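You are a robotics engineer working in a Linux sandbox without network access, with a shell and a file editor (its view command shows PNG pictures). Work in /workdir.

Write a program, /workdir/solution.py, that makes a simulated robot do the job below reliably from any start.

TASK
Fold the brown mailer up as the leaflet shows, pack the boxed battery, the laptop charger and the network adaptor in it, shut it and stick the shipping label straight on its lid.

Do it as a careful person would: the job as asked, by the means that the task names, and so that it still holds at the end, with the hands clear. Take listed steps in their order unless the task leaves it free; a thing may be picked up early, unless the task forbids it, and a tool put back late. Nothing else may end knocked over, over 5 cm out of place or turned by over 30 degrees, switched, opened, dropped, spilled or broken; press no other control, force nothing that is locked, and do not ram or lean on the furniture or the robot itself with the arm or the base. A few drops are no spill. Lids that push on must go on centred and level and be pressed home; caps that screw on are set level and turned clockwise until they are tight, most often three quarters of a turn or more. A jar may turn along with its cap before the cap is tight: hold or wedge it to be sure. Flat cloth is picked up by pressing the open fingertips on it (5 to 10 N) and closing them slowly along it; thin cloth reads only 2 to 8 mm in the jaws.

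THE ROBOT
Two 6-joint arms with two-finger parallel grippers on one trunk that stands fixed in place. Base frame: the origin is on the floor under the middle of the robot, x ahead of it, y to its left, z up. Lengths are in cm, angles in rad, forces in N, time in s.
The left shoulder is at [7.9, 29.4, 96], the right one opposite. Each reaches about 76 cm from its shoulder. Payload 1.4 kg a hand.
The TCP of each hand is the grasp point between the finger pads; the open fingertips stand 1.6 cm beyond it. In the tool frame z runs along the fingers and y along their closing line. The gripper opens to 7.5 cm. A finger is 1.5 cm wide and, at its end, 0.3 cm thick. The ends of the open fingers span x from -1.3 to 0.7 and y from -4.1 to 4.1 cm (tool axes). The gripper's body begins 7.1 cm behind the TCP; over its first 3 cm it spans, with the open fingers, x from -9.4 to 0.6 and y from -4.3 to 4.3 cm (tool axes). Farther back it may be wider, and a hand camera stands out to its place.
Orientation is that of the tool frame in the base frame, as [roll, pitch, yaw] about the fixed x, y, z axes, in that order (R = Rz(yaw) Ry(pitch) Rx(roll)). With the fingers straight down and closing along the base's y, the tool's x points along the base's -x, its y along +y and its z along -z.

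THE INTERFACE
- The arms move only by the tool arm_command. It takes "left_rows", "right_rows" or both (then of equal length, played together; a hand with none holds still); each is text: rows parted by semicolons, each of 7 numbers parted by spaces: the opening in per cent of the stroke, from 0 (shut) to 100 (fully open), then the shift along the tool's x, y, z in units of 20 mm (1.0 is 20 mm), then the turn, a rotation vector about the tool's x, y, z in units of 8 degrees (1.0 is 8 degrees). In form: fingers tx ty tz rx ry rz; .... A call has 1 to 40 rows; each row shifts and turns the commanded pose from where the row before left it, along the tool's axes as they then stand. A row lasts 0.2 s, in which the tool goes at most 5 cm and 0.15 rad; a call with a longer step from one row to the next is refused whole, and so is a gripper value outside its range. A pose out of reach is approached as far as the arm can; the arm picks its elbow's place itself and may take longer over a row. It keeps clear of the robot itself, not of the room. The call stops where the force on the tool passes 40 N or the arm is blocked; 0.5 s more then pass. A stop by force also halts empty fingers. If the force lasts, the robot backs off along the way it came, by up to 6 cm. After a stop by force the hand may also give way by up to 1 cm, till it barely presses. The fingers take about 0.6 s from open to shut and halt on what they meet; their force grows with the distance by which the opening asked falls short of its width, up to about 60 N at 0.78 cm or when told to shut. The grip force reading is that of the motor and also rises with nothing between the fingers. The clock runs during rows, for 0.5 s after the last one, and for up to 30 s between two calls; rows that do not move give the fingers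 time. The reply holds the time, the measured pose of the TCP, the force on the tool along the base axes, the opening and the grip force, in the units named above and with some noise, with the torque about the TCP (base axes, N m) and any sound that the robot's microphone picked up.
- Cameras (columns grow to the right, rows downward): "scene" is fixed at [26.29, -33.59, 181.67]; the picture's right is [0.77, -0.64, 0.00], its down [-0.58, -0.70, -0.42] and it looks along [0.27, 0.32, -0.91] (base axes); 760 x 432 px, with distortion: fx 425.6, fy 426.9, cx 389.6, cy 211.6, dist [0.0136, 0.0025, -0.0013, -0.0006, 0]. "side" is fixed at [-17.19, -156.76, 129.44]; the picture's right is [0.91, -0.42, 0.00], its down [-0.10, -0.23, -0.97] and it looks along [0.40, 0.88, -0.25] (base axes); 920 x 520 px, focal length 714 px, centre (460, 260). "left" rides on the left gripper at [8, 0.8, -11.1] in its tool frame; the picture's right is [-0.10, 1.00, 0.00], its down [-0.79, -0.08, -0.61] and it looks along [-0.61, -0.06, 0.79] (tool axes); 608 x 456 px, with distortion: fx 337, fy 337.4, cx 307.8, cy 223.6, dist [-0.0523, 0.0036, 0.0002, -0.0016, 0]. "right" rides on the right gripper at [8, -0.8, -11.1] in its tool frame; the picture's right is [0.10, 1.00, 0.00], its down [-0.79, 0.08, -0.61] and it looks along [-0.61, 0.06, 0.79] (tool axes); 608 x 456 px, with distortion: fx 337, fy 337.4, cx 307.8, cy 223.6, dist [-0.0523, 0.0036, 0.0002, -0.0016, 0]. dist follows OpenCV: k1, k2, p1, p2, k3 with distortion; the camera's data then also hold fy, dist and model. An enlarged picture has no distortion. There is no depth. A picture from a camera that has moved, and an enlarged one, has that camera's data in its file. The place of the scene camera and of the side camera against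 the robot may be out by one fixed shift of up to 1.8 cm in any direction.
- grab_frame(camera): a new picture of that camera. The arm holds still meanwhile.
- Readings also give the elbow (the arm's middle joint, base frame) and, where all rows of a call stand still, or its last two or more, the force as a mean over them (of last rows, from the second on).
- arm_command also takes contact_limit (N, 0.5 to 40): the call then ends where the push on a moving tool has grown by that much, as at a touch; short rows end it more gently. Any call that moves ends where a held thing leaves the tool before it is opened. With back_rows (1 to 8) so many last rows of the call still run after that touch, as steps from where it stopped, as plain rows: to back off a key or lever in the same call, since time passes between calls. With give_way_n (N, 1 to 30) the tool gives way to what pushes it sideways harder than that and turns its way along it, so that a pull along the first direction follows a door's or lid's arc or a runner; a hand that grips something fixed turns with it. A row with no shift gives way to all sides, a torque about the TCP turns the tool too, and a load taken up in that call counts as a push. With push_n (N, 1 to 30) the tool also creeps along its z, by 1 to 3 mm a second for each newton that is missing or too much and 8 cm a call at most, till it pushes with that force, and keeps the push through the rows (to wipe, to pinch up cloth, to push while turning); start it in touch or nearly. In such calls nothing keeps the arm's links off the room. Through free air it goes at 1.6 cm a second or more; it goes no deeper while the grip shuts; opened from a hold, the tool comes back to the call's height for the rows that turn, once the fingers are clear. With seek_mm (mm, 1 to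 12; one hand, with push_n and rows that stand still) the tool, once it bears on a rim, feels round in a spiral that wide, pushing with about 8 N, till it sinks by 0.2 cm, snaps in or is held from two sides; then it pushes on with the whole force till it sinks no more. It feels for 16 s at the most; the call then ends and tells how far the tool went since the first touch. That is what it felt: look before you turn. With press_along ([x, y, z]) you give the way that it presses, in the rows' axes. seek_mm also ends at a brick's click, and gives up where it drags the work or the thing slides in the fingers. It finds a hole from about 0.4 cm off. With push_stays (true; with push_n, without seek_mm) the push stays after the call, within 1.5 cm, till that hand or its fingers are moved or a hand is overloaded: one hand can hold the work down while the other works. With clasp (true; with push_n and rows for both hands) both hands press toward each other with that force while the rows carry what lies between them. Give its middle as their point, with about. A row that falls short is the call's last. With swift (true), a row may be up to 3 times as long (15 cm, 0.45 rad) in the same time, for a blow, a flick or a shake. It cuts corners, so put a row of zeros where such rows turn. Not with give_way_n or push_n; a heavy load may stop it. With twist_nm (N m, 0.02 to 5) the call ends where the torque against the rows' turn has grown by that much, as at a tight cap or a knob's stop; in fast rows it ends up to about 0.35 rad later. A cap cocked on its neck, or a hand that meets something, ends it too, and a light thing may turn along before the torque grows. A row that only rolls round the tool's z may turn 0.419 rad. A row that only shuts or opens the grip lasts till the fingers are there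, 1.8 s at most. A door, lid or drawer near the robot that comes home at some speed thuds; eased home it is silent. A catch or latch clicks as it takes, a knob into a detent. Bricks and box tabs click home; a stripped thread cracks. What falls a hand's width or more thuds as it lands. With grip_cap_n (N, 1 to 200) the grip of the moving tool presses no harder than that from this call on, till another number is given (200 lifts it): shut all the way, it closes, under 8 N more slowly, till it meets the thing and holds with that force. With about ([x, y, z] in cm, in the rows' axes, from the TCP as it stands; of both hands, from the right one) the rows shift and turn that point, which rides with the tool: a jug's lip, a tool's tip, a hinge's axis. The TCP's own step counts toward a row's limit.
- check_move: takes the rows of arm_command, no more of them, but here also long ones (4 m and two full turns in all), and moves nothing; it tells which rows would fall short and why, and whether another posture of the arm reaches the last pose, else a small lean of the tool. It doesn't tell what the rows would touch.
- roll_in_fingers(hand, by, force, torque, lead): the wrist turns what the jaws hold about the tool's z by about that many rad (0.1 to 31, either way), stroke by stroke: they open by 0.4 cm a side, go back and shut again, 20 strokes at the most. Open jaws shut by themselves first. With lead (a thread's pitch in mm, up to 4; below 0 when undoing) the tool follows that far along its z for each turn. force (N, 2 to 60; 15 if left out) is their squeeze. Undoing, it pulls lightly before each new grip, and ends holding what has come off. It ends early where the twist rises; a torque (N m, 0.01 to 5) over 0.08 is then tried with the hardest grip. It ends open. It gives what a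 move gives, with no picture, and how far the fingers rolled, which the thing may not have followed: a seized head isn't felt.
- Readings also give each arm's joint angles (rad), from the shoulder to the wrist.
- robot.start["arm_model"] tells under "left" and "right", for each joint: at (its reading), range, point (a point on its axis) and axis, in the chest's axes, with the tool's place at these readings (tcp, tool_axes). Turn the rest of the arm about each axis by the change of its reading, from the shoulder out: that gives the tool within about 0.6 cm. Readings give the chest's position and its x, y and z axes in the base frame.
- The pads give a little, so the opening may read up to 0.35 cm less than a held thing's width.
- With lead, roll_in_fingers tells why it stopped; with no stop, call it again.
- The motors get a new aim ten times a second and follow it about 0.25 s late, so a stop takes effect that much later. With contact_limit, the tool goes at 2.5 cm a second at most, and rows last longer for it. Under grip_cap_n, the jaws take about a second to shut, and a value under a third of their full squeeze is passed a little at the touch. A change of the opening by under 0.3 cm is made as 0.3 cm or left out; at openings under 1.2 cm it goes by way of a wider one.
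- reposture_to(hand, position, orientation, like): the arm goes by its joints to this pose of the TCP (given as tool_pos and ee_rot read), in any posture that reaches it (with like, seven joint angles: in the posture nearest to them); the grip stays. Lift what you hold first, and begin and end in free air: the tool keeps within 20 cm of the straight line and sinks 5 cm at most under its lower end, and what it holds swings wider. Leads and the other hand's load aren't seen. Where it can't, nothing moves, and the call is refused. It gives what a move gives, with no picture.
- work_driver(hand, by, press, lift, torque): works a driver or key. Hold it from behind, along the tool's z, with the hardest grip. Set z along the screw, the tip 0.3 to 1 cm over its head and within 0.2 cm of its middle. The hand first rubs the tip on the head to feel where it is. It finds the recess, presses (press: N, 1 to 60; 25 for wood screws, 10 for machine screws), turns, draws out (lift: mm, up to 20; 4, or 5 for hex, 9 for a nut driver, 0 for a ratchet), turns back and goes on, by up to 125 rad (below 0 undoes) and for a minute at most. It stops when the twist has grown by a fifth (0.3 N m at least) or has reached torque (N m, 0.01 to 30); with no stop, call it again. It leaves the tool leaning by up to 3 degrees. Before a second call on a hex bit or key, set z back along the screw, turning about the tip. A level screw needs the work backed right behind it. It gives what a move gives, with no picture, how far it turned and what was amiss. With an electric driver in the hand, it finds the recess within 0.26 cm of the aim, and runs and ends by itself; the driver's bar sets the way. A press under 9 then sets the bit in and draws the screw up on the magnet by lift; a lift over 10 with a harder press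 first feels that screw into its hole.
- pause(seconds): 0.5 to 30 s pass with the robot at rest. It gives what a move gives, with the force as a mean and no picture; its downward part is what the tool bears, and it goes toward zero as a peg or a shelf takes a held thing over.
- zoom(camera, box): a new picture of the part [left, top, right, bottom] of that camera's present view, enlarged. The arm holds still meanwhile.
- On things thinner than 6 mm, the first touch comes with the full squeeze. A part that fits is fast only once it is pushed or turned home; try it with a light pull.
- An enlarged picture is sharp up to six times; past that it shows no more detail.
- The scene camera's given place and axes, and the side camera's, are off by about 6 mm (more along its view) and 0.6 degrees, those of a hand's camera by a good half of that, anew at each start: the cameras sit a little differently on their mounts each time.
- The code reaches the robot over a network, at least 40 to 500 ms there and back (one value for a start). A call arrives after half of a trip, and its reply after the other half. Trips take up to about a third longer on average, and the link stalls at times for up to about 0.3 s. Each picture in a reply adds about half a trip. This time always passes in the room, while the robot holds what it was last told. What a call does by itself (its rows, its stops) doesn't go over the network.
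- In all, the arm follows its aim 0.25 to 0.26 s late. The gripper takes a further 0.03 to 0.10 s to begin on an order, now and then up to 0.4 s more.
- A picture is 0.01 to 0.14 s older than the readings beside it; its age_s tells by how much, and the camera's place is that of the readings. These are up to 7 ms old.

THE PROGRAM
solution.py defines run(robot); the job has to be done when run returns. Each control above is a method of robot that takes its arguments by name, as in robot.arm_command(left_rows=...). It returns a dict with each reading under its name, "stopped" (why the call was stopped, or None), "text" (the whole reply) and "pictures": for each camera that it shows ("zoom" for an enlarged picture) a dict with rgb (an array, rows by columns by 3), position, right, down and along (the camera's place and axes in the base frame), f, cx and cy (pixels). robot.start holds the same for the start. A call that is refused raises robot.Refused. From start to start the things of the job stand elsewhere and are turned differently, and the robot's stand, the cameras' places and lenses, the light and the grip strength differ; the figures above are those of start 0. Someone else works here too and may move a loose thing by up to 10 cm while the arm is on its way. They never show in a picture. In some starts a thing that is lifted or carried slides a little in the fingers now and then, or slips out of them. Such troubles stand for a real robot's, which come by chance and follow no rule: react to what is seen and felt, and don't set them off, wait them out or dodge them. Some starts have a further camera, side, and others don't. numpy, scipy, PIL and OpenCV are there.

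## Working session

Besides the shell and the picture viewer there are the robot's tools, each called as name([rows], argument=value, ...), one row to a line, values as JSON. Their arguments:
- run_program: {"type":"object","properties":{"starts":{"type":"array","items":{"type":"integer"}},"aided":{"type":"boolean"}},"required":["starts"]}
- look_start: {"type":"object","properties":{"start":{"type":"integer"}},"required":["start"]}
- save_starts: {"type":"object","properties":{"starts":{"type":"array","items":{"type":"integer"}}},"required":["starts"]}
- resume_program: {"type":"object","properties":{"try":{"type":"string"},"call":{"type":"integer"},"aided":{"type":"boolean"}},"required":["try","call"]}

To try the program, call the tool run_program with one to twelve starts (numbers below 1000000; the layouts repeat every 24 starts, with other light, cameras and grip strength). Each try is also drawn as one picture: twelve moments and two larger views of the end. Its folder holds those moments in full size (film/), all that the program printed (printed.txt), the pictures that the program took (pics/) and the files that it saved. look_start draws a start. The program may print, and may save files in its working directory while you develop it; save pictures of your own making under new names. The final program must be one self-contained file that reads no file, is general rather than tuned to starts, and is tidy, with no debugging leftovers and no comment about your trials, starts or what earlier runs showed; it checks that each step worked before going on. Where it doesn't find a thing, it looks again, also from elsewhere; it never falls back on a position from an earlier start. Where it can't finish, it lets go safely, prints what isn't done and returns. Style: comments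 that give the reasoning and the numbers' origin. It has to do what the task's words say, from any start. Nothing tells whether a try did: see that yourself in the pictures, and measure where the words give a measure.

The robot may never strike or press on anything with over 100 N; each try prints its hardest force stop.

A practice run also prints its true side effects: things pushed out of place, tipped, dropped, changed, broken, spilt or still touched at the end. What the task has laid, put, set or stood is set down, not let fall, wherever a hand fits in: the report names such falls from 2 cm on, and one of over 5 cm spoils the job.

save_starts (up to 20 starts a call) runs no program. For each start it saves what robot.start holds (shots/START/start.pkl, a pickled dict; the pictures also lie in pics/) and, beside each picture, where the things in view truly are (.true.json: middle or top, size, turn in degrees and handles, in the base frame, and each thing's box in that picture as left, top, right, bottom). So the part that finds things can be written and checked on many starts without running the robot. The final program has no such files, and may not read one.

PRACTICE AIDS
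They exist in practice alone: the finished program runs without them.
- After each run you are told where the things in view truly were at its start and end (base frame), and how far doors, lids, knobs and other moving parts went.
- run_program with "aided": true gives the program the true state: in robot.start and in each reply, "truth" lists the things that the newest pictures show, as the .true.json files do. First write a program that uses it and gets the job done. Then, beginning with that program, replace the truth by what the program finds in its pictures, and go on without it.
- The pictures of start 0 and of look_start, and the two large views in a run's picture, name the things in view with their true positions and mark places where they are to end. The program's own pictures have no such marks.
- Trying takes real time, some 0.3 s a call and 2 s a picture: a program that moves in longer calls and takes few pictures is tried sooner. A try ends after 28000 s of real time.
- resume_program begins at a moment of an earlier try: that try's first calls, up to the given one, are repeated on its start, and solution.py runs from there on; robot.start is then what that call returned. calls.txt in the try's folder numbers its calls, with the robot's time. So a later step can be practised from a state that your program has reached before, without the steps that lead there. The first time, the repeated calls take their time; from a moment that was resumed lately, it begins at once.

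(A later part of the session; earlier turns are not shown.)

resume_program(try="094_start3", call=61, aided=true)

```text
start 3: the program ran to its end; ended at 110 s after 3 calls; force stops 0; side effects: none; picture: runs/106_start3/film.png
truly, at the start (base frame, cm): brown mailer middle [42.4, 2.2, 74.1], turned -100.0 degrees; boxed battery middle [56.8, 42.6, 74.8], turned 141.0 degrees; brown mailer inside top [42.8, 2.2, 74.3], turned -100.0 degrees; laptop charger middle [62.3, 25.4, 75.1], turned -168.0 degrees; network adaptor middle [37.4, -32.0, 74.8], turned 8.0 degrees; shipping label middle [46.8, -37.3, 81.5], turned -77.0 degrees; brown mailer right front ear middle [32.1, -8.3, 74.1], turned to -0.0 degrees (shut 90.0, open 0.0); brown mailer front wall middle [34.0, 3.7, 74.1], turned to -0.0 degrees (shut 90.0, open 0.0); brown mailer right outer wall middle [40.1, -11.6, 74.1], turned to -0.0 degrees (shut 90.0, open 0.0); brown mailer right wall top middle [39.4, -15.5, 74.1], turned to 0.0 degrees (shut 90.0, open 0.0); brown mailer right inner wall middle [38.8, -19.3, 74.1], turned to 0.0 degrees (shut 90.0, open 0.0); brown mailer right back ear middle [48.7, -11.1, 74.1], turned to 0.0 degrees (shut 90.0, open 0.0); brown mailer left front ear middle [36.2, 15.6, 74.1], turned to -0.0 degrees (shut 90.0, open 0.0); brown mailer back wall middle [50.9, 0.8, 74.1], turned to -0.0 degrees (shut 90.0, open 0.0); brown mailer left inner wall middle [46.1, 23.8, 74.1], turned to 0.0 degrees (shut 90.0, open 0.0); brown mailer left outer wall middle [44.8, 16.0, 74.1], turned to -0.0 degrees (shut 90.0, open 0.0)
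truly, at the end (base frame, cm): brown mailer middle [42.4, 2.2, 74.1], turned -100.0 degrees; boxed battery middle [56.8, 42.6, 74.8], turned 141.0 degrees; brown mailer inside top [42.8, 2.2, 74.3], turned -100.0 degrees; laptop charger middle [62.3, 25.4, 75.1], turned -168.0 degrees; network adaptor middle [37.4, -32.0, 74.8], turned 8.0 degrees; shipping label middle [46.8, -37.3, 81.5], turned -77.0 degrees; label feeder middle [51.2, -36.2, 77.7], turned -77.0 degrees; brown mailer right inner wall middle [38.8, -19.3, 74.1], turned to 0.0 degrees (shut 90.0, open 0.0); brown mailer right wall top middle [39.4, -15.5, 74.1], turned to 0.0 degrees (shut 90.0, open 0.0); brown mailer right outer wall middle [40.1, -11.6, 74.1], turned to -0.0 degrees (shut 90.0, open 0.0); brown mailer right back ear middle [48.7, -11.1, 74.1], turned to 0.0 degrees (shut 90.0, open 0.0); brown mailer left front ear middle [36.2, 15.6, 74.1], turned to -0.0 degrees (shut 90.0, open 0.0); brown mailer right front ear middle [32.1, -8.3, 74.1], turned to -0.0 degrees (shut 90.0, open 0.0); brown mailer left inner wall middle [46.1, 23.8, 74.1], turned to 0.0 degrees (shut 90.0, open 0.0); brown mailer left wall top middle [45.4, 20.0, 74.1], turned to 0.0 degrees (shut 90.0, open 0.0); brown mailer right lid wing middle [57.0, -12.3, 74.1], turned to 0.0 degrees (shut 90.0, open 0.0)
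truly, parts that move: brown mailer right front ear turns from 90 (shut) to 0 (open) degrees: -0 at the start, -0 to -0 on the way, -0 at the end; brown mailer front wall turns from 90 (shut) to 0 (open) degrees: -0 at the start, -0 to -0 on the way, -0 at the end; brown mailer right outer wall turns from 90 (shut) to 0 (open) degrees: -0 at the start, -0 to -0 on the way, -0 at the end; brown mailer right wall top turns from 90 (shut) to 0 (open) degrees: 0 at the start, 0 to 0 on the way, 0 at the end; brown mailer right inner wall turns from 90 (shut) to 0 (open) degrees: 0 at the start, 0 to 0 on the way, 0 at the end; brown mailer right back ear turns from 90 (shut) to 0 (open) degrees: 0 at the start, 0 to 0 on the way, 0 at the end; brown mailer left front ear turns from 90 (shut) to 0 (open) degrees: -0 at the start, -0 to -0 on the way, -0 at the end; brown mailer back wall turns from 90 (shut) to 0 (open) degrees: -0 at the start, -0 to -0 on the way, -0 at the end
```

```bash
cd /workdir; dev/log 130
```

```text
## 106_start3
FAIL lab Trouble('the label is not where it was')
```

```bash
cd /workdir; cat src/28_vision.py; sed -n '/^def find_label/,/^def [a-eg-z]/p' src/45_survey.py | head -50; cp $(ls runs/106_start3/pics/*_right.png | sort -t/ -k4 -n | tail -1) pics/a.png
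```

```text
# ---------------------------------------------------------------------------
# Pictures
# ---------------------------------------------------------------------------
TABLE_COLOUR = np.array([86, 112, 130], np.float32)


class View:
    """An undistorted picture with its camera's pose T (x right, y down, z along).
    Its maps are +1 where a pixel surely shows that stuff, -1 where it surely doesn't, and 0 where it can't tell."""

    def __init__(self, picture):
        u, _, vt = np.linalg.svd(np.column_stack([picture["right"], picture["down"], picture["along"]]))
        self.T = pose(u @ vt, picture["position"])
        self.f = np.array([picture["f"], picture.get("fy", picture["f"])], float)
        self.c = np.array([picture["cx"], picture["cy"]], float) - 0.5
        rgb = np.asarray(picture["rgb"], np.float32)
        self.size = np.array(rgb.shape[1::-1])
        K = np.array([[self.f[0], 0, self.c[0]], [0, self.f[1], self.c[1]], [0, 0, 1]])
        dist = np.array(picture.get("dist", np.zeros(5)), float)
        maps = cv2.initUndistortRectifyMap(K, dist, None, K, rgb.shape[1::-1], cv2.CV_32FC1)
        rgb = cv2.GaussianBlur(cv2.remap(rgb, *maps, cv2.INTER_LINEAR, borderMode=cv2.BORDER_REPLICATE), (0, 0), 0.7)
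        # The blue table top is the grey card that takes out each camera's brightness and colour cast.
        blue = rgb[..., 2] > 1.25 * rgb[..., 0] + 5
        if blue.mean() > 0.02:
            rgb *= TABLE_COLOUR / np.median(rgb[blue], 0)
        self.bright = rgb.mean(-1)
        # Warmth is +0.2 on cardboard, -0.2 on the table, -0.45 on the battery's blue end and 0 on white and black.
        warm = (rgb[..., 0] - rgb[..., 2]) / (rgb[..., 0] + rgb[..., 2] + 20)
        grey = (0.105 - abs(warm)) / 0.045
        white = np.minimum(grey, (self.bright - 110) / 30)
        stuff = {"card": warm / 0.16, "table": (0.11 - abs(warm + 0.21)) / 0.05, "white": white,
                 "battery": np.maximum(white, (-0.31 - warm) / 0.05), "dark": np.minimum(grey, (125 - self.bright) / 30)}
        self.maps = {name: np.clip(m, -1, 1) for name, m in stuff.items()}
        self.clear = np.ones_like(warm)

    def project(self, points, T=None):
        P = apply(inv(self.T if T is None else T), points)
        return P[..., :2] / np.maximum(P[..., 2:], 0.5) * self.f + self.c

    def rays(self, pixels):
        n = (pixels - self.c) / self.f
        return np.column_stack([n, np.ones(len(n))]) @ self.T[:3, :3].T

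    def scale(self, point):
        """Pixels to a centimetre at that point."""
        return self.f[0] / max(apply(inv(self.T), point)[2], 5.0)

    def hide(self, balls):
        for (*centre, radius), depth in zip(balls, apply(inv(self.T), balls[:, :3])[:, 2]):
            if depth > radius + 2:
                u, v = np.clip(self.project(centre), -4000, 4000)
                cv2.circle(self.clear, (round(u), round(v)), math.ceil(radius * self.f[0] / depth), 0, -1)

    def read(self, image, pixels):
        """An image's values at some pixels; 0 outside of the picture and where the robot is in the way."""
        pixels = np.float32(np.atleast_2d(pixels[..., 0])), np.float32(np.atleast_2d(pixels[..., 1]))
        return cv2.remap(image, *pixels, cv2.INTER_LINEAR) * cv2.remap(self.clear, *pixels, cv2.INTER_NEAREST)

    def plan(self, stuff, z, centre, half, fineness):
        """A map laid on the level z, seen from above: rows run along x and columns along y."""
        steps = np.arange(-round(half * fineness), round(half * fineness) + 1) / fineness
        grid = np.stack(np.broadcast_arrays(centre[0] + steps[:, None], centre[1] + steps, z), -1)
        return self.read(self.maps[stuff], self.project(grid))

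    def outline(self, parts):
        """Points where the parts stand out against their background: each one's part, its place on that part,
        its pixel and the outward direction there."""
        index = np.concatenate([np.full(len(slab.rims), i) for i, (slab, _) in enumerate(parts)])
        local = np.vstack([slab.rims for slab, _ in parts])
        pixels = self.project(np.vstack([apply(T, slab.rims) for slab, T in parts]))
        along = self.project(np.vstack([apply(T, slab.rims + 0.05 * np.tile(slab.along, (2, 1))) for slab, T in parts]))
        middles = self.project(np.array([apply(T, slab.corners.mean(0)) for slab, T in parts]))
        out = (along - pixels)[:, ::-1] * (1, -1)
        out *= (np.sign((out * (pixels - middles[index])).sum(1)) / (np.linalg.norm(out, axis=1) + 1e-9))[:, None]
        keep = np.flatnonzero(self.read(self.clear, pixels)[0] > 0.9)
        for beyond in (0.3, 4):
            keep = keep[np.isinf(first_hit(self.T[:3, 3], self.rays(pixels[keep] + out[keep] * beyond), planes_of(parts)))]
        return index[keep], local[keep], pixels[keep], out[keep]

    def sightings(self, parts, stuff, reach):
        """The outline, with each pixel moved to the nearest place (within reach, cm) where the stuff truly ends."""
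        index, local, pixels, out = self.outline(parts)
        if not len(index):
            return index, local, pixels, out
        n = math.ceil(reach * self.scale(parts[0][1][:3, 3])) + 5
        steps = np.arange(-n, n + 1)
        lines = self.read(self.maps[stuff], pixels[:, None] + out[:, None] * steps[:, None])
        windows = np.lib.stride_tricks.sliding_window_view(lines, 10, axis=1)
        ends = ((windows[..., 4] > 0) & (windows[..., 5] <= 0)
                & (windows[..., :5].max(-1) > 0.5) & (windows[..., 5:].min(-1) < -0.5))
        offsets = steps[4:-5] + windows[..., 4] / np.maximum(windows[..., 4] - windows[..., 5], 1e-6)
        offset = np.take_along_axis(offsets, np.where(ends, abs(offsets), 1e9).argmin(1)[:, None], 1)
        keep = ends.any(1)
        return index[keep], local[keep], (pixels + out * offset)[keep], out[keep]

    def misfit(self, sightings, parts, T=None):
        """By how many centimetres the parts miss the sightings."""
        index, local, pixels, out = sightings
        frames = np.array([F for _, F in parts])[index]
        points = np.einsum("nij,nj->ni", frames[:, :3, :3], local) + frames[:, :3, 3]
        return ((self.project(points, T) - pixels) * out).sum(1) / self.scale(parts[0][1][:3, 3])

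    def agreement(self, parts, stuff, within=0.2):
        """How many points of the parts' outline the picture confirms, and which share of those in view that is."""
        good = (abs(self.misfit(self.sightings(parts, stuff, within), parts)) < within).sum()
        return good, good / max(len(self.outline(parts)[0]), 1)


def fit_outline(views, model, stuff, x, sigma, reaches, prior=None):
    """Fit the numbers x that place the parts model(x), looking ever more closely for their outline."""
    x, sigma = np.array(x, float), np.array(sigma, float)
    prior = x if prior is None else prior
    for reach in reaches:
        seen = [view.sightings(model(x), stuff, reach) for view in views]

        def residuals(y):
            parts = model(y)
            return np.concatenate([view.misfit(s, parts) for view, s in zip(views, seen)])

        x, spread = adjust(residuals, x, prior, sigma, reach / 5)
    return x, spread


def search(view, patterns, z, centre, half, yaws, fineness):
    """The level pose, within a square, at which patterns fit best, and how well (up to 1).
    A pattern is a stuff with the outlines that it fills; a border 1 cm wide round them has to be free of it."""
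    r = math.ceil((max(np.linalg.norm(o, axis=1).max() for _, outlines in patterns for o in outlines) + 1.5) * fineness)
    plans = [view.plan(stuff, z, centre, half + r / fineness, fineness) for stuff, _ in patterns]
    disc = cv2.getStructuringElement(cv2.MORPH_ELLIPSE, (2 * math.ceil(fineness) + 1,) * 2)
    best = (-np.inf, None)
    for yaw in yaws:
        score = 0
        for plan, (_, outlines) in zip(plans, patterns):
            inside = np.zeros((2 * r + 1, 2 * r + 1), np.float32)
            for outline in outlines:
                corners = outline @ rot(UP * yaw)[:2, :2].T * fineness + r
                cv2.fillConvexPoly(inside, np.int32(corners[:, ::-1] * 16), 1, shift=4)
            border = cv2.dilate(inside, disc) - inside
            score = score + cv2.matchTemplate(plan, inside / inside.sum() - border / border.sum(), cv2.TM_CCORR)
        _, top, _, (j, i) = cv2.minMaxLoc(score / 2 / len(patterns))
        if top > best[0]:
            x, y = np.asarray(centre[:2]) + (np.array([i, j]) - (len(score) - 1) / 2) / fineness
            best = (top, (x, y, yaw))
    return np.array(best[1]), best[0]
def find_label(view, centre=TABLE_MIDDLE, half=55):
    """The white square that juts out from the dark feeder."""
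    beside = [np.array([(s * 4.2, -1), (s * 6, -1), (s * 6, 10.4), (s * 4.2, 10.4)]) for s in (1, -1)]
    behind = np.array([(-6, 4.2), (6, 4.2), (6, 10.4), (-6, 10.4)])
    x, score = search(view, [("white", [LABEL.outline]), ("dark", beside + [behind])], LABEL_Z, centre, half,
                      np.radians(np.arange(0, 360, 6)), 2)

    def model(y):
        return [(LABEL, flat_pose(*y, LABEL_Z))]

    x, _ = fit_outline([view], model, "white", x, (1, 1, 0.1), (0.9, 0.5, 0.4))
    return flat_pose(*x, LABEL_Z) if score > 0.3 and view.agreement(model(x), "white", 0.35)[0] > 18 else None


def find_item(view, name, centre=TABLE_MIDDLE, half=55, z=TABLE_Z):
    stuff, slab = ITEM_STUFF[name], ITEM_SLABS[name]
    x, score = search(view, [(stuff, [slab.outline])], z + ITEM_SIZES[name][2] * 0.7, centre, half,
                      np.radians(np.arange(0, 180, 6)), 3)

    def model(y):
        return item_parts(name, flat_pose(*y, z))

    x, _ = fit_outline([view], model, stuff, x, (1, 1, 0.15), (1.0, 0.6, 0.5))
    good, share = view.agreement(model(x), stuff, 0.4)
    return flat_pose(*x, z) if score > 0.45 and share > 0.45 and good > len(slab.rim) * 0.4 else None


def mask_known(cell, view):
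```

View /workdir/pics/a.png

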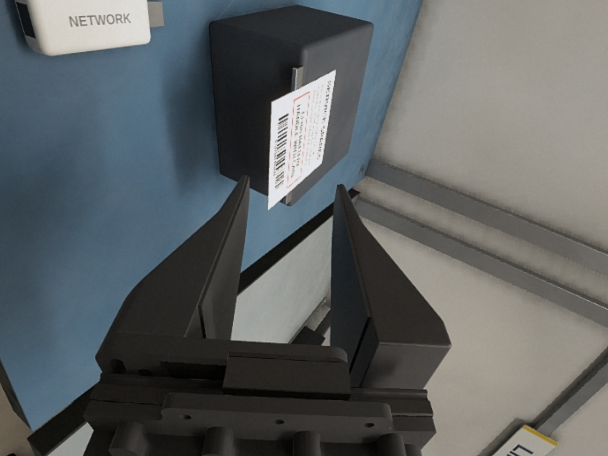

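```bash
cd /workdir; ls; wc -l src/*; cat src/80_label.py; cat exp/l.py
```

```text
build.py
dev
exp
old
pics
runs
shots
solution.py
src
start0
   210 src/10_geom.py
    82 src/20_mailer.py
    65 src/25_body.py
   146 src/28_vision.py
   181 src/30_motion.py
   161 src/40_cell.py
   220 src/45_survey.py
   156 src/50_hand.py
   182 src/53_items.py
   169 src/56_place.py
   326 src/60_fold.py
    76 src/65_pack.py
   160 src/70_close.py
   100 src/80_label.py
  2234 total


# ---------------------------------------------------------------------------
# Leaflet step 10: the label
# ---------------------------------------------------------------------------
PEEL_EDGE, STRIP = -1.27, 2.53  # in the label's frame, and by how much the label juts out over it
LABEL_PLACE = pose(p=(1.5, 0, 7.45))  # on the lid, as the leaflet draws it
TWIST = np.linspace(-20, 20, 5)


def on_label(x, skew, way):
    """The pads 1.3 cm deep on the label's free strip, turned in their own plane; the camera stands toward one way."""
    point = np.array([x, -3.15, 0])
    return mirror(way, about(point, UP * rad(skew)) @ tool(point, (0, 90, 90)) @ pose(p=UP * 0.7))


def bent_up(pitch, y=PEEL_EDGE):
    return about(np.array([0, y, 0]), -X * rad(pitch))


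def label_approach(cell):
    """The pitch, skew and way round to take the label with: as flat and as straight as the arm allows."""
    rate = cell.rater("right", 50, ["label", "mailer"])

    def worth(choice):
        pitch, skew, way = choice
        poses = [cell.label @ bent_up(pitch) @ on_label(0.3, skew + turn, way) @ pose(p=-UP * back)
                 for turn, back in ((TWIST[0], 3), (TWIST[-1], 0))]
        return min(rate(poses), 1.2) - 0.02 * abs(skew - 5) - 0.02 * pitch

    return max(itertools.product(range(15, 56, 5), range(-20, 31, 5), SIDES), key=worth)


def label_needs(cell):
    _, skew, way = label_approach(cell)
    return [("right", LABEL_PLACE @ bent_up(pitch) @ on_label(0, skew + turn, way) @ pose(p=-UP * back))
            for pitch, turn, back in ((30, -10, 0), (30, 10, 0), (58, 0, 5))]


def take_label(cell, count):
    """A straight pull does not free the label; a pinch that twists while it lifts peels it off.
    Gives the hand's pose in the label's frame."""
    arms, (pitch, skew, way) = cell.arms, label_approach(cell)
    cell.go("right", cell.label @ bent_up(max(pitch, 30)) @ on_label(0, skew, way) @ pose(p=(2, 0, -7)), 50)
    L = find_label(cell.look_from("right"), cell.label[:2, 3], 2)
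    if L is None:
        raise Trouble("the label is not where it was")
    note("label", pitch, skew, way, perr(L, true_pose_of("label")))
    # The finger's slanting back edge should sweep over the free strip's outer third during the twist.
    x = min(1.3 * math.tan(rad(42 - skew)) - 0.7, 2) + (0.2, 0.7, -0.2, 1.1, 0.4, -0.6)[count % 6]
    first = L @ bent_up(pitch) @ on_label(x, skew + TWIST[0], way)

    def closing(angle, play=0.0):
        # The glue keeps the strip's edge from sliding on the lower pad, so the hand draws back as the strip bends up.
        return (first @ pose(p=UP * STRIP * (1 - math.cos(rad(angle)))), push,
                2 * (STRIP * math.sin(rad(angle)) + play) / STROKE)

    push = None
    around, _, opening = closing(pitch, 0.9)
    cell.go("right", around @ pose(p=-UP * 3), opening, margin=1.5, speed=10)
    push = np.clip(arms.settle("right"), -4, 4)
    arms.move("right", [(around, push)] * 2, 5)
    note("  at", apply(inv(L) @ arms.at("right"), TIP), arms.lag("right") @ L[:3, :3])
    arms.move("right", [closing(angle) for angle in range(pitch, 19, -10)] + [(first, push)], 4)
    arms.set_opening("right", 0, 5, grip_cap_n=200)
    note("  shut", apply(inv(L) @ arms.at("right"), TIP), arms.width("right"))
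    for turn in TWIST:
        T = L @ bent_up(pitch) @ on_label(x, skew + turn, way)
        arms.move("right", [(shifted(T, UP), push + UP * 2)] * 2, 4)
        note("  twist", "%.1f" % x, turn, apply(inv(L) @ arms.at("right"), TIP), "%.1f" % arms.lag("right")[2], arms.width("right"))
        # As long as the label is on the feeder, it holds the hand down.
        if arms.lag("right")[2] < 0:
            arms.move("right", [shifted(T, L[:3, :3] @ (0, -2, 9))], 6)
            return on_label(x, skew + turn - 12, way)
    arms.move("right", [(T, push), (T, push), (T, push, opening), (T, push), T @ pose(p=-UP * 6)], 5)
    return None


def stick_label(cell, G):
    arms, place = cell.arms, cell.B @ LABEL_PLACE
    # Held straight, the label comes down far edge first, so that is where it has to be aimed.
    cell.go("right", shifted(place @ bent_up(25, 3.8) @ G, UP * 3), speed=12, load=placed(inv(G), np.column_stack([LABEL.rim, np.ones(len(LABEL.rim))])))
    G = label_in_hand(cell, G)
    touching = place @ bent_up(25, 3.8) @ G
    arms.move("right", [shifted(touching, UP * 2)], 5)
    push = arms.settle("right")
    arms.move("right", [(touching, push)] + [(shifted(place @ bent_up(pitch) @ G, UP * 0.3), push)
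                                             for pitch in (30, 40, 50, 58)], 4)
    T = place @ bent_up(58) @ G
    arms.move("right", [(T, push), (T, -7 * UP)], 3)
    arms.wait(2)
    off = shifted(T, T[:3, 1] * np.sign(T[2, 1]) * 0.4)
    arms.move("right", [T, (off, None, 14), off, off])
    arms.move("right", [off @ pose(p=-UP * 5)], 3)


def press_label(cell, place):
    for x, y in itertools.product((0, -2.5, 2.5), (2.5, 0, -2.6)):
        T = place @ tool((x, y, 0), (-15, 10, 45))
        cell.arms.move("right", [shifted(T, UP * 2), T, (T, -9 * UP), (T, -9 * UP), T, shifted(T, UP * 2)], 8, 0)
def lab():
    t=TR['shipping label']; return '%s y%.0f t%.0f %s'%(t['centre'],t['yaw'],t['tilt'],t['foot_top_z'])
def d_lab(c):
    c.label=true_pose_of('label',LABEL_Z)
    for k in range(4):
        G=take_label(c,k); c.robot.grab_frame(camera='right'); log('result',G is not None,lab())
        if TR['shipping label']['centre'][2]>83: break
    c.look_down(square_round(c.arms.at('right'),12))
def run(robot): steps_run(robot,[('cal',d_cal),('lab',d_lab)])
```

```bash
cd /workdir; cat src/28_vision.py; cat src/40_cell.py
```

```text
# ---------------------------------------------------------------------------
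# Pictures
# ---------------------------------------------------------------------------
TABLE_COLOUR = np.array([86, 112, 130], np.float32)


class View:
    """An undistorted picture with its camera's pose T (x right, y down, z along).
    Its maps are +1 where a pixel surely shows that stuff, -1 where it surely doesn't, and 0 where it can't tell."""

    def __init__(self, picture):
        u, _, vt = np.linalg.svd(np.column_stack([picture["right"], picture["down"], picture["along"]]))
        self.T = pose(u @ vt, picture["position"])
        self.f = np.array([picture["f"], picture.get("fy", picture["f"])], float)
        self.c = np.array([picture["cx"], picture["cy"]], float) - 0.5
        rgb = np.asarray(picture["rgb"], np.float32)
        self.size = np.array(rgb.shape[1::-1])
        K = np.array([[self.f[0], 0, self.c[0]], [0, self.f[1], self.c[1]], [0, 0, 1]])
        dist = np.array(picture.get("dist", np.zeros(5)), float)
        maps = cv2.initUndistortRectifyMap(K, dist, None, K, rgb.shape[1::-1], cv2.CV_32FC1)
        rgb = cv2.GaussianBlur(cv2.remap(rgb, *maps, cv2.INTER_LINEAR, borderMode=cv2.BORDER_REPLICATE), (0, 0), 0.7)
        # The blue table top is the grey card that takes out each camera's brightness and colour cast.
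        blue = rgb[..., 2] > 1.25 * rgb[..., 0] + 5
        if blue.mean() > 0.02:
            rgb *= TABLE_COLOUR / np.median(rgb[blue], 0)
        self.bright = rgb.mean(-1)
        # Warmth is +0.2 on cardboard, -0.2 on the table, -0.45 on the battery's blue end and 0 on white and black.
        warm = (rgb[..., 0] - rgb[..., 2]) / (rgb[..., 0] + rgb[..., 2] + 20)
        grey = (0.105 - abs(warm)) / 0.045
        white = np.minimum(grey, (self.bright - 110) / 30)
        stuff = {"card": warm / 0.16, "table": (0.11 - abs(warm + 0.21)) / 0.05, "white": white,
                 "battery": np.maximum(white, (-0.31 - warm) / 0.05), "dark": np.minimum(grey, (125 - self.bright) / 30)}
        self.maps = {name: np.clip(m, -1, 1) for name, m in stuff.items()}
        self.clear = np.ones_like(warm)

    def project(self, points, T=None):
        P = apply(inv(self.T if T is None else T), points)
        return P[..., :2] / np.maximum(P[..., 2:], 0.5) * self.f + self.c

    def rays(self, pixels):
        n = (pixels - self.c) / self.f
        return np.column_stack([n, np.ones(len(n))]) @ self.T[:3, :3].T

    def scale(self, point):
        """Pixels to a centimetre at that point."""
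        return self.f[0] / max(apply(inv(self.T), point)[2], 5.0)

    def hide(self, balls):
        for (*centre, radius), depth in zip(balls, apply(inv(self.T), balls[:, :3])[:, 2]):
            if depth > radius + 2:
                u, v = np.clip(self.project(centre), -4000, 4000)
                cv2.circle(self.clear, (round(u), round(v)), math.ceil(radius * self.f[0] / depth), 0, -1)

    def read(self, image, pixels):
        """An image's values at some pixels; 0 outside of the picture and where the robot is in the way."""
        pixels = np.float32(np.atleast_2d(pixels[..., 0])), np.float32(np.atleast_2d(pixels[..., 1]))
        return cv2.remap(image, *pixels, cv2.INTER_LINEAR) * cv2.remap(self.clear, *pixels, cv2.INTER_NEAREST)

    def plan(self, stuff, z, centre, half, fineness):
        """A map laid on the level z, seen from above: rows run along x and columns along y."""
        steps = np.arange(-round(half * fineness), round(half * fineness) + 1) / fineness
        grid = np.stack(np.broadcast_arrays(centre[0] + steps[:, None], centre[1] + steps, z), -1)
        return self.read(self.maps[stuff], self.project(grid))

    def outline(self, parts):
        """Points where the parts stand out against their background: each one's part, its place on that part,
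        its pixel and the outward direction there."""
        index = np.concatenate([np.full(len(slab.rims), i) for i, (slab, _) in enumerate(parts)])
        local = np.vstack([slab.rims for slab, _ in parts])
        pixels = self.project(np.vstack([apply(T, slab.rims) for slab, T in parts]))
        along = self.project(np.vstack([apply(T, slab.rims + 0.05 * np.tile(slab.along, (2, 1))) for slab, T in parts]))
        middles = self.project(np.array([apply(T, slab.corners.mean(0)) for slab, T in parts]))
        out = (along - pixels)[:, ::-1] * (1, -1)
        out *= (np.sign((out * (pixels - middles[index])).sum(1)) / (np.linalg.norm(out, axis=1) + 1e-9))[:, None]
        keep = np.flatnonzero(self.read(self.clear, pixels)[0] > 0.9)
        for beyond in (0.3, 4):
            keep = keep[np.isinf(first_hit(self.T[:3, 3], self.rays(pixels[keep] + out[keep] * beyond), planes_of(parts)))]
        return index[keep], local[keep], pixels[keep], out[keep]

    def sightings(self, parts, stuff, reach):
        """The outline, with each pixel moved to the nearest place (within reach, cm) where the stuff truly ends."""
        index, local, pixels, out = self.outline(parts)
        if not len(index):
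            return index, local, pixels, out
        n = math.ceil(reach * self.scale(parts[0][1][:3, 3])) + 5
        steps = np.arange(-n, n + 1)
        lines = self.read(self.maps[stuff], pixels[:, None] + out[:, None] * steps[:, None])
        windows = np.lib.stride_tricks.sliding_window_view(lines, 10, axis=1)
        ends = ((windows[..., 4] > 0) & (windows[..., 5] <= 0)
                & (windows[..., :5].max(-1) > 0.5) & (windows[..., 5:].min(-1) < -0.5))
        offsets = steps[4:-5] + windows[..., 4] / np.maximum(windows[..., 4] - windows[..., 5], 1e-6)
        offset = np.take_along_axis(offsets, np.where(ends, abs(offsets), 1e9).argmin(1)[:, None], 1)
        keep = ends.any(1)
        return index[keep], local[keep], (pixels + out * offset)[keep], out[keep]

    def misfit(self, sightings, parts, T=None):
        """By how many centimetres the parts miss the sightings."""
        index, local, pixels, out = sightings
        frames = np.array([F for _, F in parts])[index]
        points = np.einsum("nij,nj->ni", frames[:, :3, :3], local) + frames[:, :3, 3]
        return ((self.project(points, T) - pixels) * out).sum(1) / self.scale(parts[0][1][:3, 3])

    def agreement(self, parts, stuff, within=0.2):
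        """How many points of the parts' outline the picture confirms, and which share of those in view that is."""
        good = (abs(self.misfit(self.sightings(parts, stuff, within), parts)) < within).sum()
        return good, good / max(len(self.outline(parts)[0]), 1)


def fit_outline(views, model, stuff, x, sigma, reaches, prior=None):
    """Fit the numbers x that place the parts model(x), looking ever more closely for their outline."""
    x, sigma = np.array(x, float), np.array(sigma, float)
    prior = x if prior is None else prior
    for reach in reaches:
        seen = [view.sightings(model(x), stuff, reach) for view in views]

        def residuals(y):
            parts = model(y)
            return np.concatenate([view.misfit(s, parts) for view, s in zip(views, seen)])

        x, spread = adjust(residuals, x, prior, sigma, reach / 5)
    return x, spread


def search(view, patterns, z, centre, half, yaws, fineness):
    """The level pose, within a square, at which patterns fit best, and how well (up to 1).
    A pattern is a stuff with the outlines that it fills; a border 1 cm wide round them has to be free of it."""
    r = math.ceil((max(np.linalg.norm(o, axis=1).max() for _, outlines in patterns for o in outlines) + 1.5) * fineness)
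    plans = [view.plan(stuff, z, centre, half + r / fineness, fineness) for stuff, _ in patterns]
    disc = cv2.getStructuringElement(cv2.MORPH_ELLIPSE, (2 * math.ceil(fineness) + 1,) * 2)
    best = (-np.inf, None)
    for yaw in yaws:
        score = 0
        for plan, (_, outlines) in zip(plans, patterns):
            inside = np.zeros((2 * r + 1, 2 * r + 1), np.float32)
            for outline in outlines:
                corners = outline @ rot(UP * yaw)[:2, :2].T * fineness + r
                cv2.fillConvexPoly(inside, np.int32(corners[:, ::-1] * 16), 1, shift=4)
            border = cv2.dilate(inside, disc) - inside
            score = score + cv2.matchTemplate(plan, inside / inside.sum() - border / border.sum(), cv2.TM_CCORR)
        _, top, _, (j, i) = cv2.minMaxLoc(score / 2 / len(patterns))
        if top > best[0]:
            x, y = np.asarray(centre[:2]) + (np.array([i, j]) - (len(score) - 1) / 2) / fineness
            best = (top, (x, y, yaw))
    return np.array(best[1]), best[0]


# ---------------------------------------------------------------------------
# The work cell: what is known to lie where, looking at it, and getting round it
# ---------------------------------------------------------------------------
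def home_pose(side, y=36):
    """High up in front of the arm's own shoulder, where it hides little of the table."""
    return pose(frame([0.2, 0, -1], [-1, 0, 0]), (27, y if side == "left" else -y, 97))


class Cell:
    def __init__(self, robot):
        self.robot, self.arms = robot, Arms(robot)
        self.rng = np.random.default_rng(0)
        self.overhead = View(robot.start["pictures"]["scene"])
        self.overhead_error = np.zeros(6)
        self.table = (20.0, 90.0, -60.0, 60.0)  # least and greatest x and y
        self.B, self.angles = None, dict.fromkeys(CREASES, 0.0)
        self.items, self.label, self.leaflet = {}, None, []
        self.packed = []
        self.pinching = None  # the hand that holds the mailer by its front wall
        self.holding = None  # the hand that carries an item

    # ----- pictures -----
    def overhead_pose(self, given, error):
        return shifted(about(given[:3, 3], error[:3]), error[3:]) @ given

    def mask_robot(self, view, own=None):
        for side in SIDES:
            upper = placed(chain(side, solve_arm(side, self.arms.at(side))[0])[1], UPPER_ARM)
            view.hide(np.vstack([self.arms.balls(side), upper]) + (0, 0, 0, 0.1 if side == own else 0.8))
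        if own:
            view.clear[max(0, round(view.c[1] + 0.31 * view.f[1])):] = 0  # the gripper's rails
        return view

    def look_down(self, points=None):
        """A picture from the scene camera, enlarged to these points."""
        if points is None:
            view = View(self.robot.grab_frame(camera="scene")["pictures"]["scene"])
        else:
            pixels = self.overhead.project(points, self.overhead_pose(self.overhead.T, self.overhead_error))
            low = np.clip(pixels.min(0) - 8, 0, self.overhead.size - 40)
            high = np.clip(pixels.max(0) + 8, low + 40, self.overhead.size)
            view = View(self.robot.zoom(camera="scene", box=[*low.tolist(), *high.tolist()])["pictures"]["zoom"])
        view.given, view.whole = view.T, points is None
        view.T = self.overhead_pose(view.given, self.overhead_error)
        return self.mask_robot(view)

    def look_from(self, side):
        """A picture from a hand's camera, once the arm has come to rest."""
        self.arms.wait(0.5)
        view = View(self.robot.grab_frame(camera=side)["pictures"][side])
        view.given, view.reading = view.T, self.arms.reading(side)
        view.T = self.arms.cal[side].camera_pose(view.reading, view.given)
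        return self.mask_robot(view, side)

    # ----- keeping clear -----
    def fixtures(self):
        return self.leaflet + ([] if self.label is None else feeder_parts(self.label))

    def obstacles(self, without=()):
        parts = self.fixtures() + [(FEEDER, pose())]  # a stand-in on the floor, so that there is always one
        if "label" in without:
            parts = [part for part in parts if part[0] is not LABEL]
        if self.B is not None and "mailer" not in without:
            parts += mailer_parts(self.B, self.angles)
        return planes_of(parts + [p for name, T in self.items.items() if name not in without for p in item_parts(name, T)])

    def clearance(self, side, opening, without=(), load=None, working=False):
        """A function that tells how far the arm stays from everything, given its joint angles.
        At work the fingertips may touch the table, gaps near them count for more, and the other arm is left out."""
        planes, other = self.obstacles(without), self.arms.balls(OTHER[side])
        hand = np.vstack([hand_balls(side, opening)] + ([] if load is None else [load]))
        from_tips = np.linalg.norm(np.abs(hand[:, :3] - TIP) - (0, opening * STROKE / 2, 0), axis=1)
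        from_tips = np.pad(from_tips, (0, len(WRIST) + len(WRIST_LINK) + len(FOREARM)), constant_values=99)
        weight = 1 / np.clip(from_tips / 8, 0.3, 1) if working else 1

        def gap(q):
            balls = arm_balls(side, q, hand)
            _, y, z, r = balls.T
            table = z - r - TABLE_Z + 9 * working * (from_tips < 2)
            # Walls and furniture may stand right beside the table.
            room = 6 + min((y - r).min() - self.table[2], self.table[3] - (y + r).max())
            return min((np.minimum(gaps(balls, planes), table) * weight).min(), gap_to_trunk(balls) + 1, room,
                       np.inf if working else gap_between(balls, other) - 2)
        return gap

    def rater(self, side, opening, without=()):
        """A function that rates working poses by their least margin (cm; 1 rad to a joint's end counts as 15)."""
        gap = self.clearance(side, opening, without, working=True)

        def rate(poses):
            solved = [solve_arm(side, T) for T in poses]
            room = 15 * min(room for _, room in solved)
            return room if room < 0 else min(room, *(gap(q) for q, _ in solved))
        return rate

    def go(self, side, T, opening=None, margin=2.5, speed=22, without=(), load=None):
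        """Through free air to a pose, along straight lines in joint space, which never leave the arm's reach."""
        opening = self.arms.opening[side] if opening is None else opening
        if side in self.arms.astray:
            self.arms.relax(side)
        gap, start = self.clearance(side, opening, without, load), self.arms.aim[side]
        ends = [solve_arm(side, E)[0] for E in (start, T)]
        if solve_arm(side, T)[1] < 0:
            raise Trouble("the %s hand can't reach its work" % side)
        tight = [gap(q) for q in ends]

        def free(q):
            # Close to either end the way may be as narrow as that end is.
            return gap(q) > min(margin, *(g - 0.3 + 0.15 * np.linalg.norm((q - e) * LEVERS) for g, e in zip(tight, ends)))

        def line(a, b, step):
            return np.linspace(a, b, math.ceil(np.linalg.norm((b - a) * LEVERS) / step) + 1)[1:]

        nodes = list(ends)
        for E, d in itertools.product((start, T), (3, 7, 14)):
            for way in (UP, -E[:3, 2], UP - E[:3, 2], (-1, 0, 1), (0, 1 if side == "left" else -1, 0.5)):
                nodes.append(solve_arm(side, shifted(E, unit(way) * d))[0])
        nodes.append(solve_arm(side, home_pose(side))[0])
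        route = None
        for extra in (0, 80):
            nodes += [nodes[self.rng.integers(len(nodes))] + self.rng.normal(0, 8, 6) / LEVERS for _ in range(extra)]
            nodes = ends + [q for q in nodes[2:] if solve_arm(side, chain(side, q)[-1])[1] > 0.1 and free(q)]
            route = route or cheapest_route(nodes, LEVERS, lambda a, b: all(map(free, line(a, b, 1.5))))
        if route is None:
            raise Trouble("the %s hand finds no free way" % side)
        waypoints = []
        for a, b in zip(route, route[1:]):
            # The arm cuts corners, so it rests for a row at each.
            waypoints += [chain(side, q)[-1] for q in (*line(a, b, speed * 0.19), b)]
        self.arms.move(side, waypoints + [T], speed, opening, carrying=load is not None)
        if np.linalg.norm(self.arms.lag(side)) > 2:
            self.arms.relax(side)
            raise Halted("the %s hand did not get where it was sent" % side)

    def go_home(self, side):
        if np.linalg.norm(self.arms.aim[side] - home_pose(side)) > 0.1:
            self.go(side, home_pose(side), speed=25)

    def back_off(self):
        """After trouble: let go of everything, and draw both hands out along their fingers and away."""
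        self.pinching = None
        for side in SIDES:
            for _ in range(3):
                try:
                    if self.holding == side:
                        self.holding, T = None, self.arms.aim[side]
                        if self.arms.width(side) > 1:
                            down = UP * (TABLE_Z + 0.7 - apply(T, TIP)[2])
                            self.arms.move(side, [shifted(T, down)], 3, contact_limit=12)
                    if self.arms.aim[side][2, 3] < TABLE_Z + 21:
                        self.arms.move(side, [self.arms.at(side)], 6)
                        if self.arms.width(side) > 0.15:
                            self.arms.set_opening(side, min(self.arms.width(side) / STROKE + 15, 100))
                        T = self.arms.aim[side]
                        self.arms.move(side, [shifted(T, -T[:3, 2] * 3), shifted(T, UP * 2 - T[:3, 2] * 6)], 6)
                    self.go_home(side)
                    break
                except Trouble:
                    continue
```

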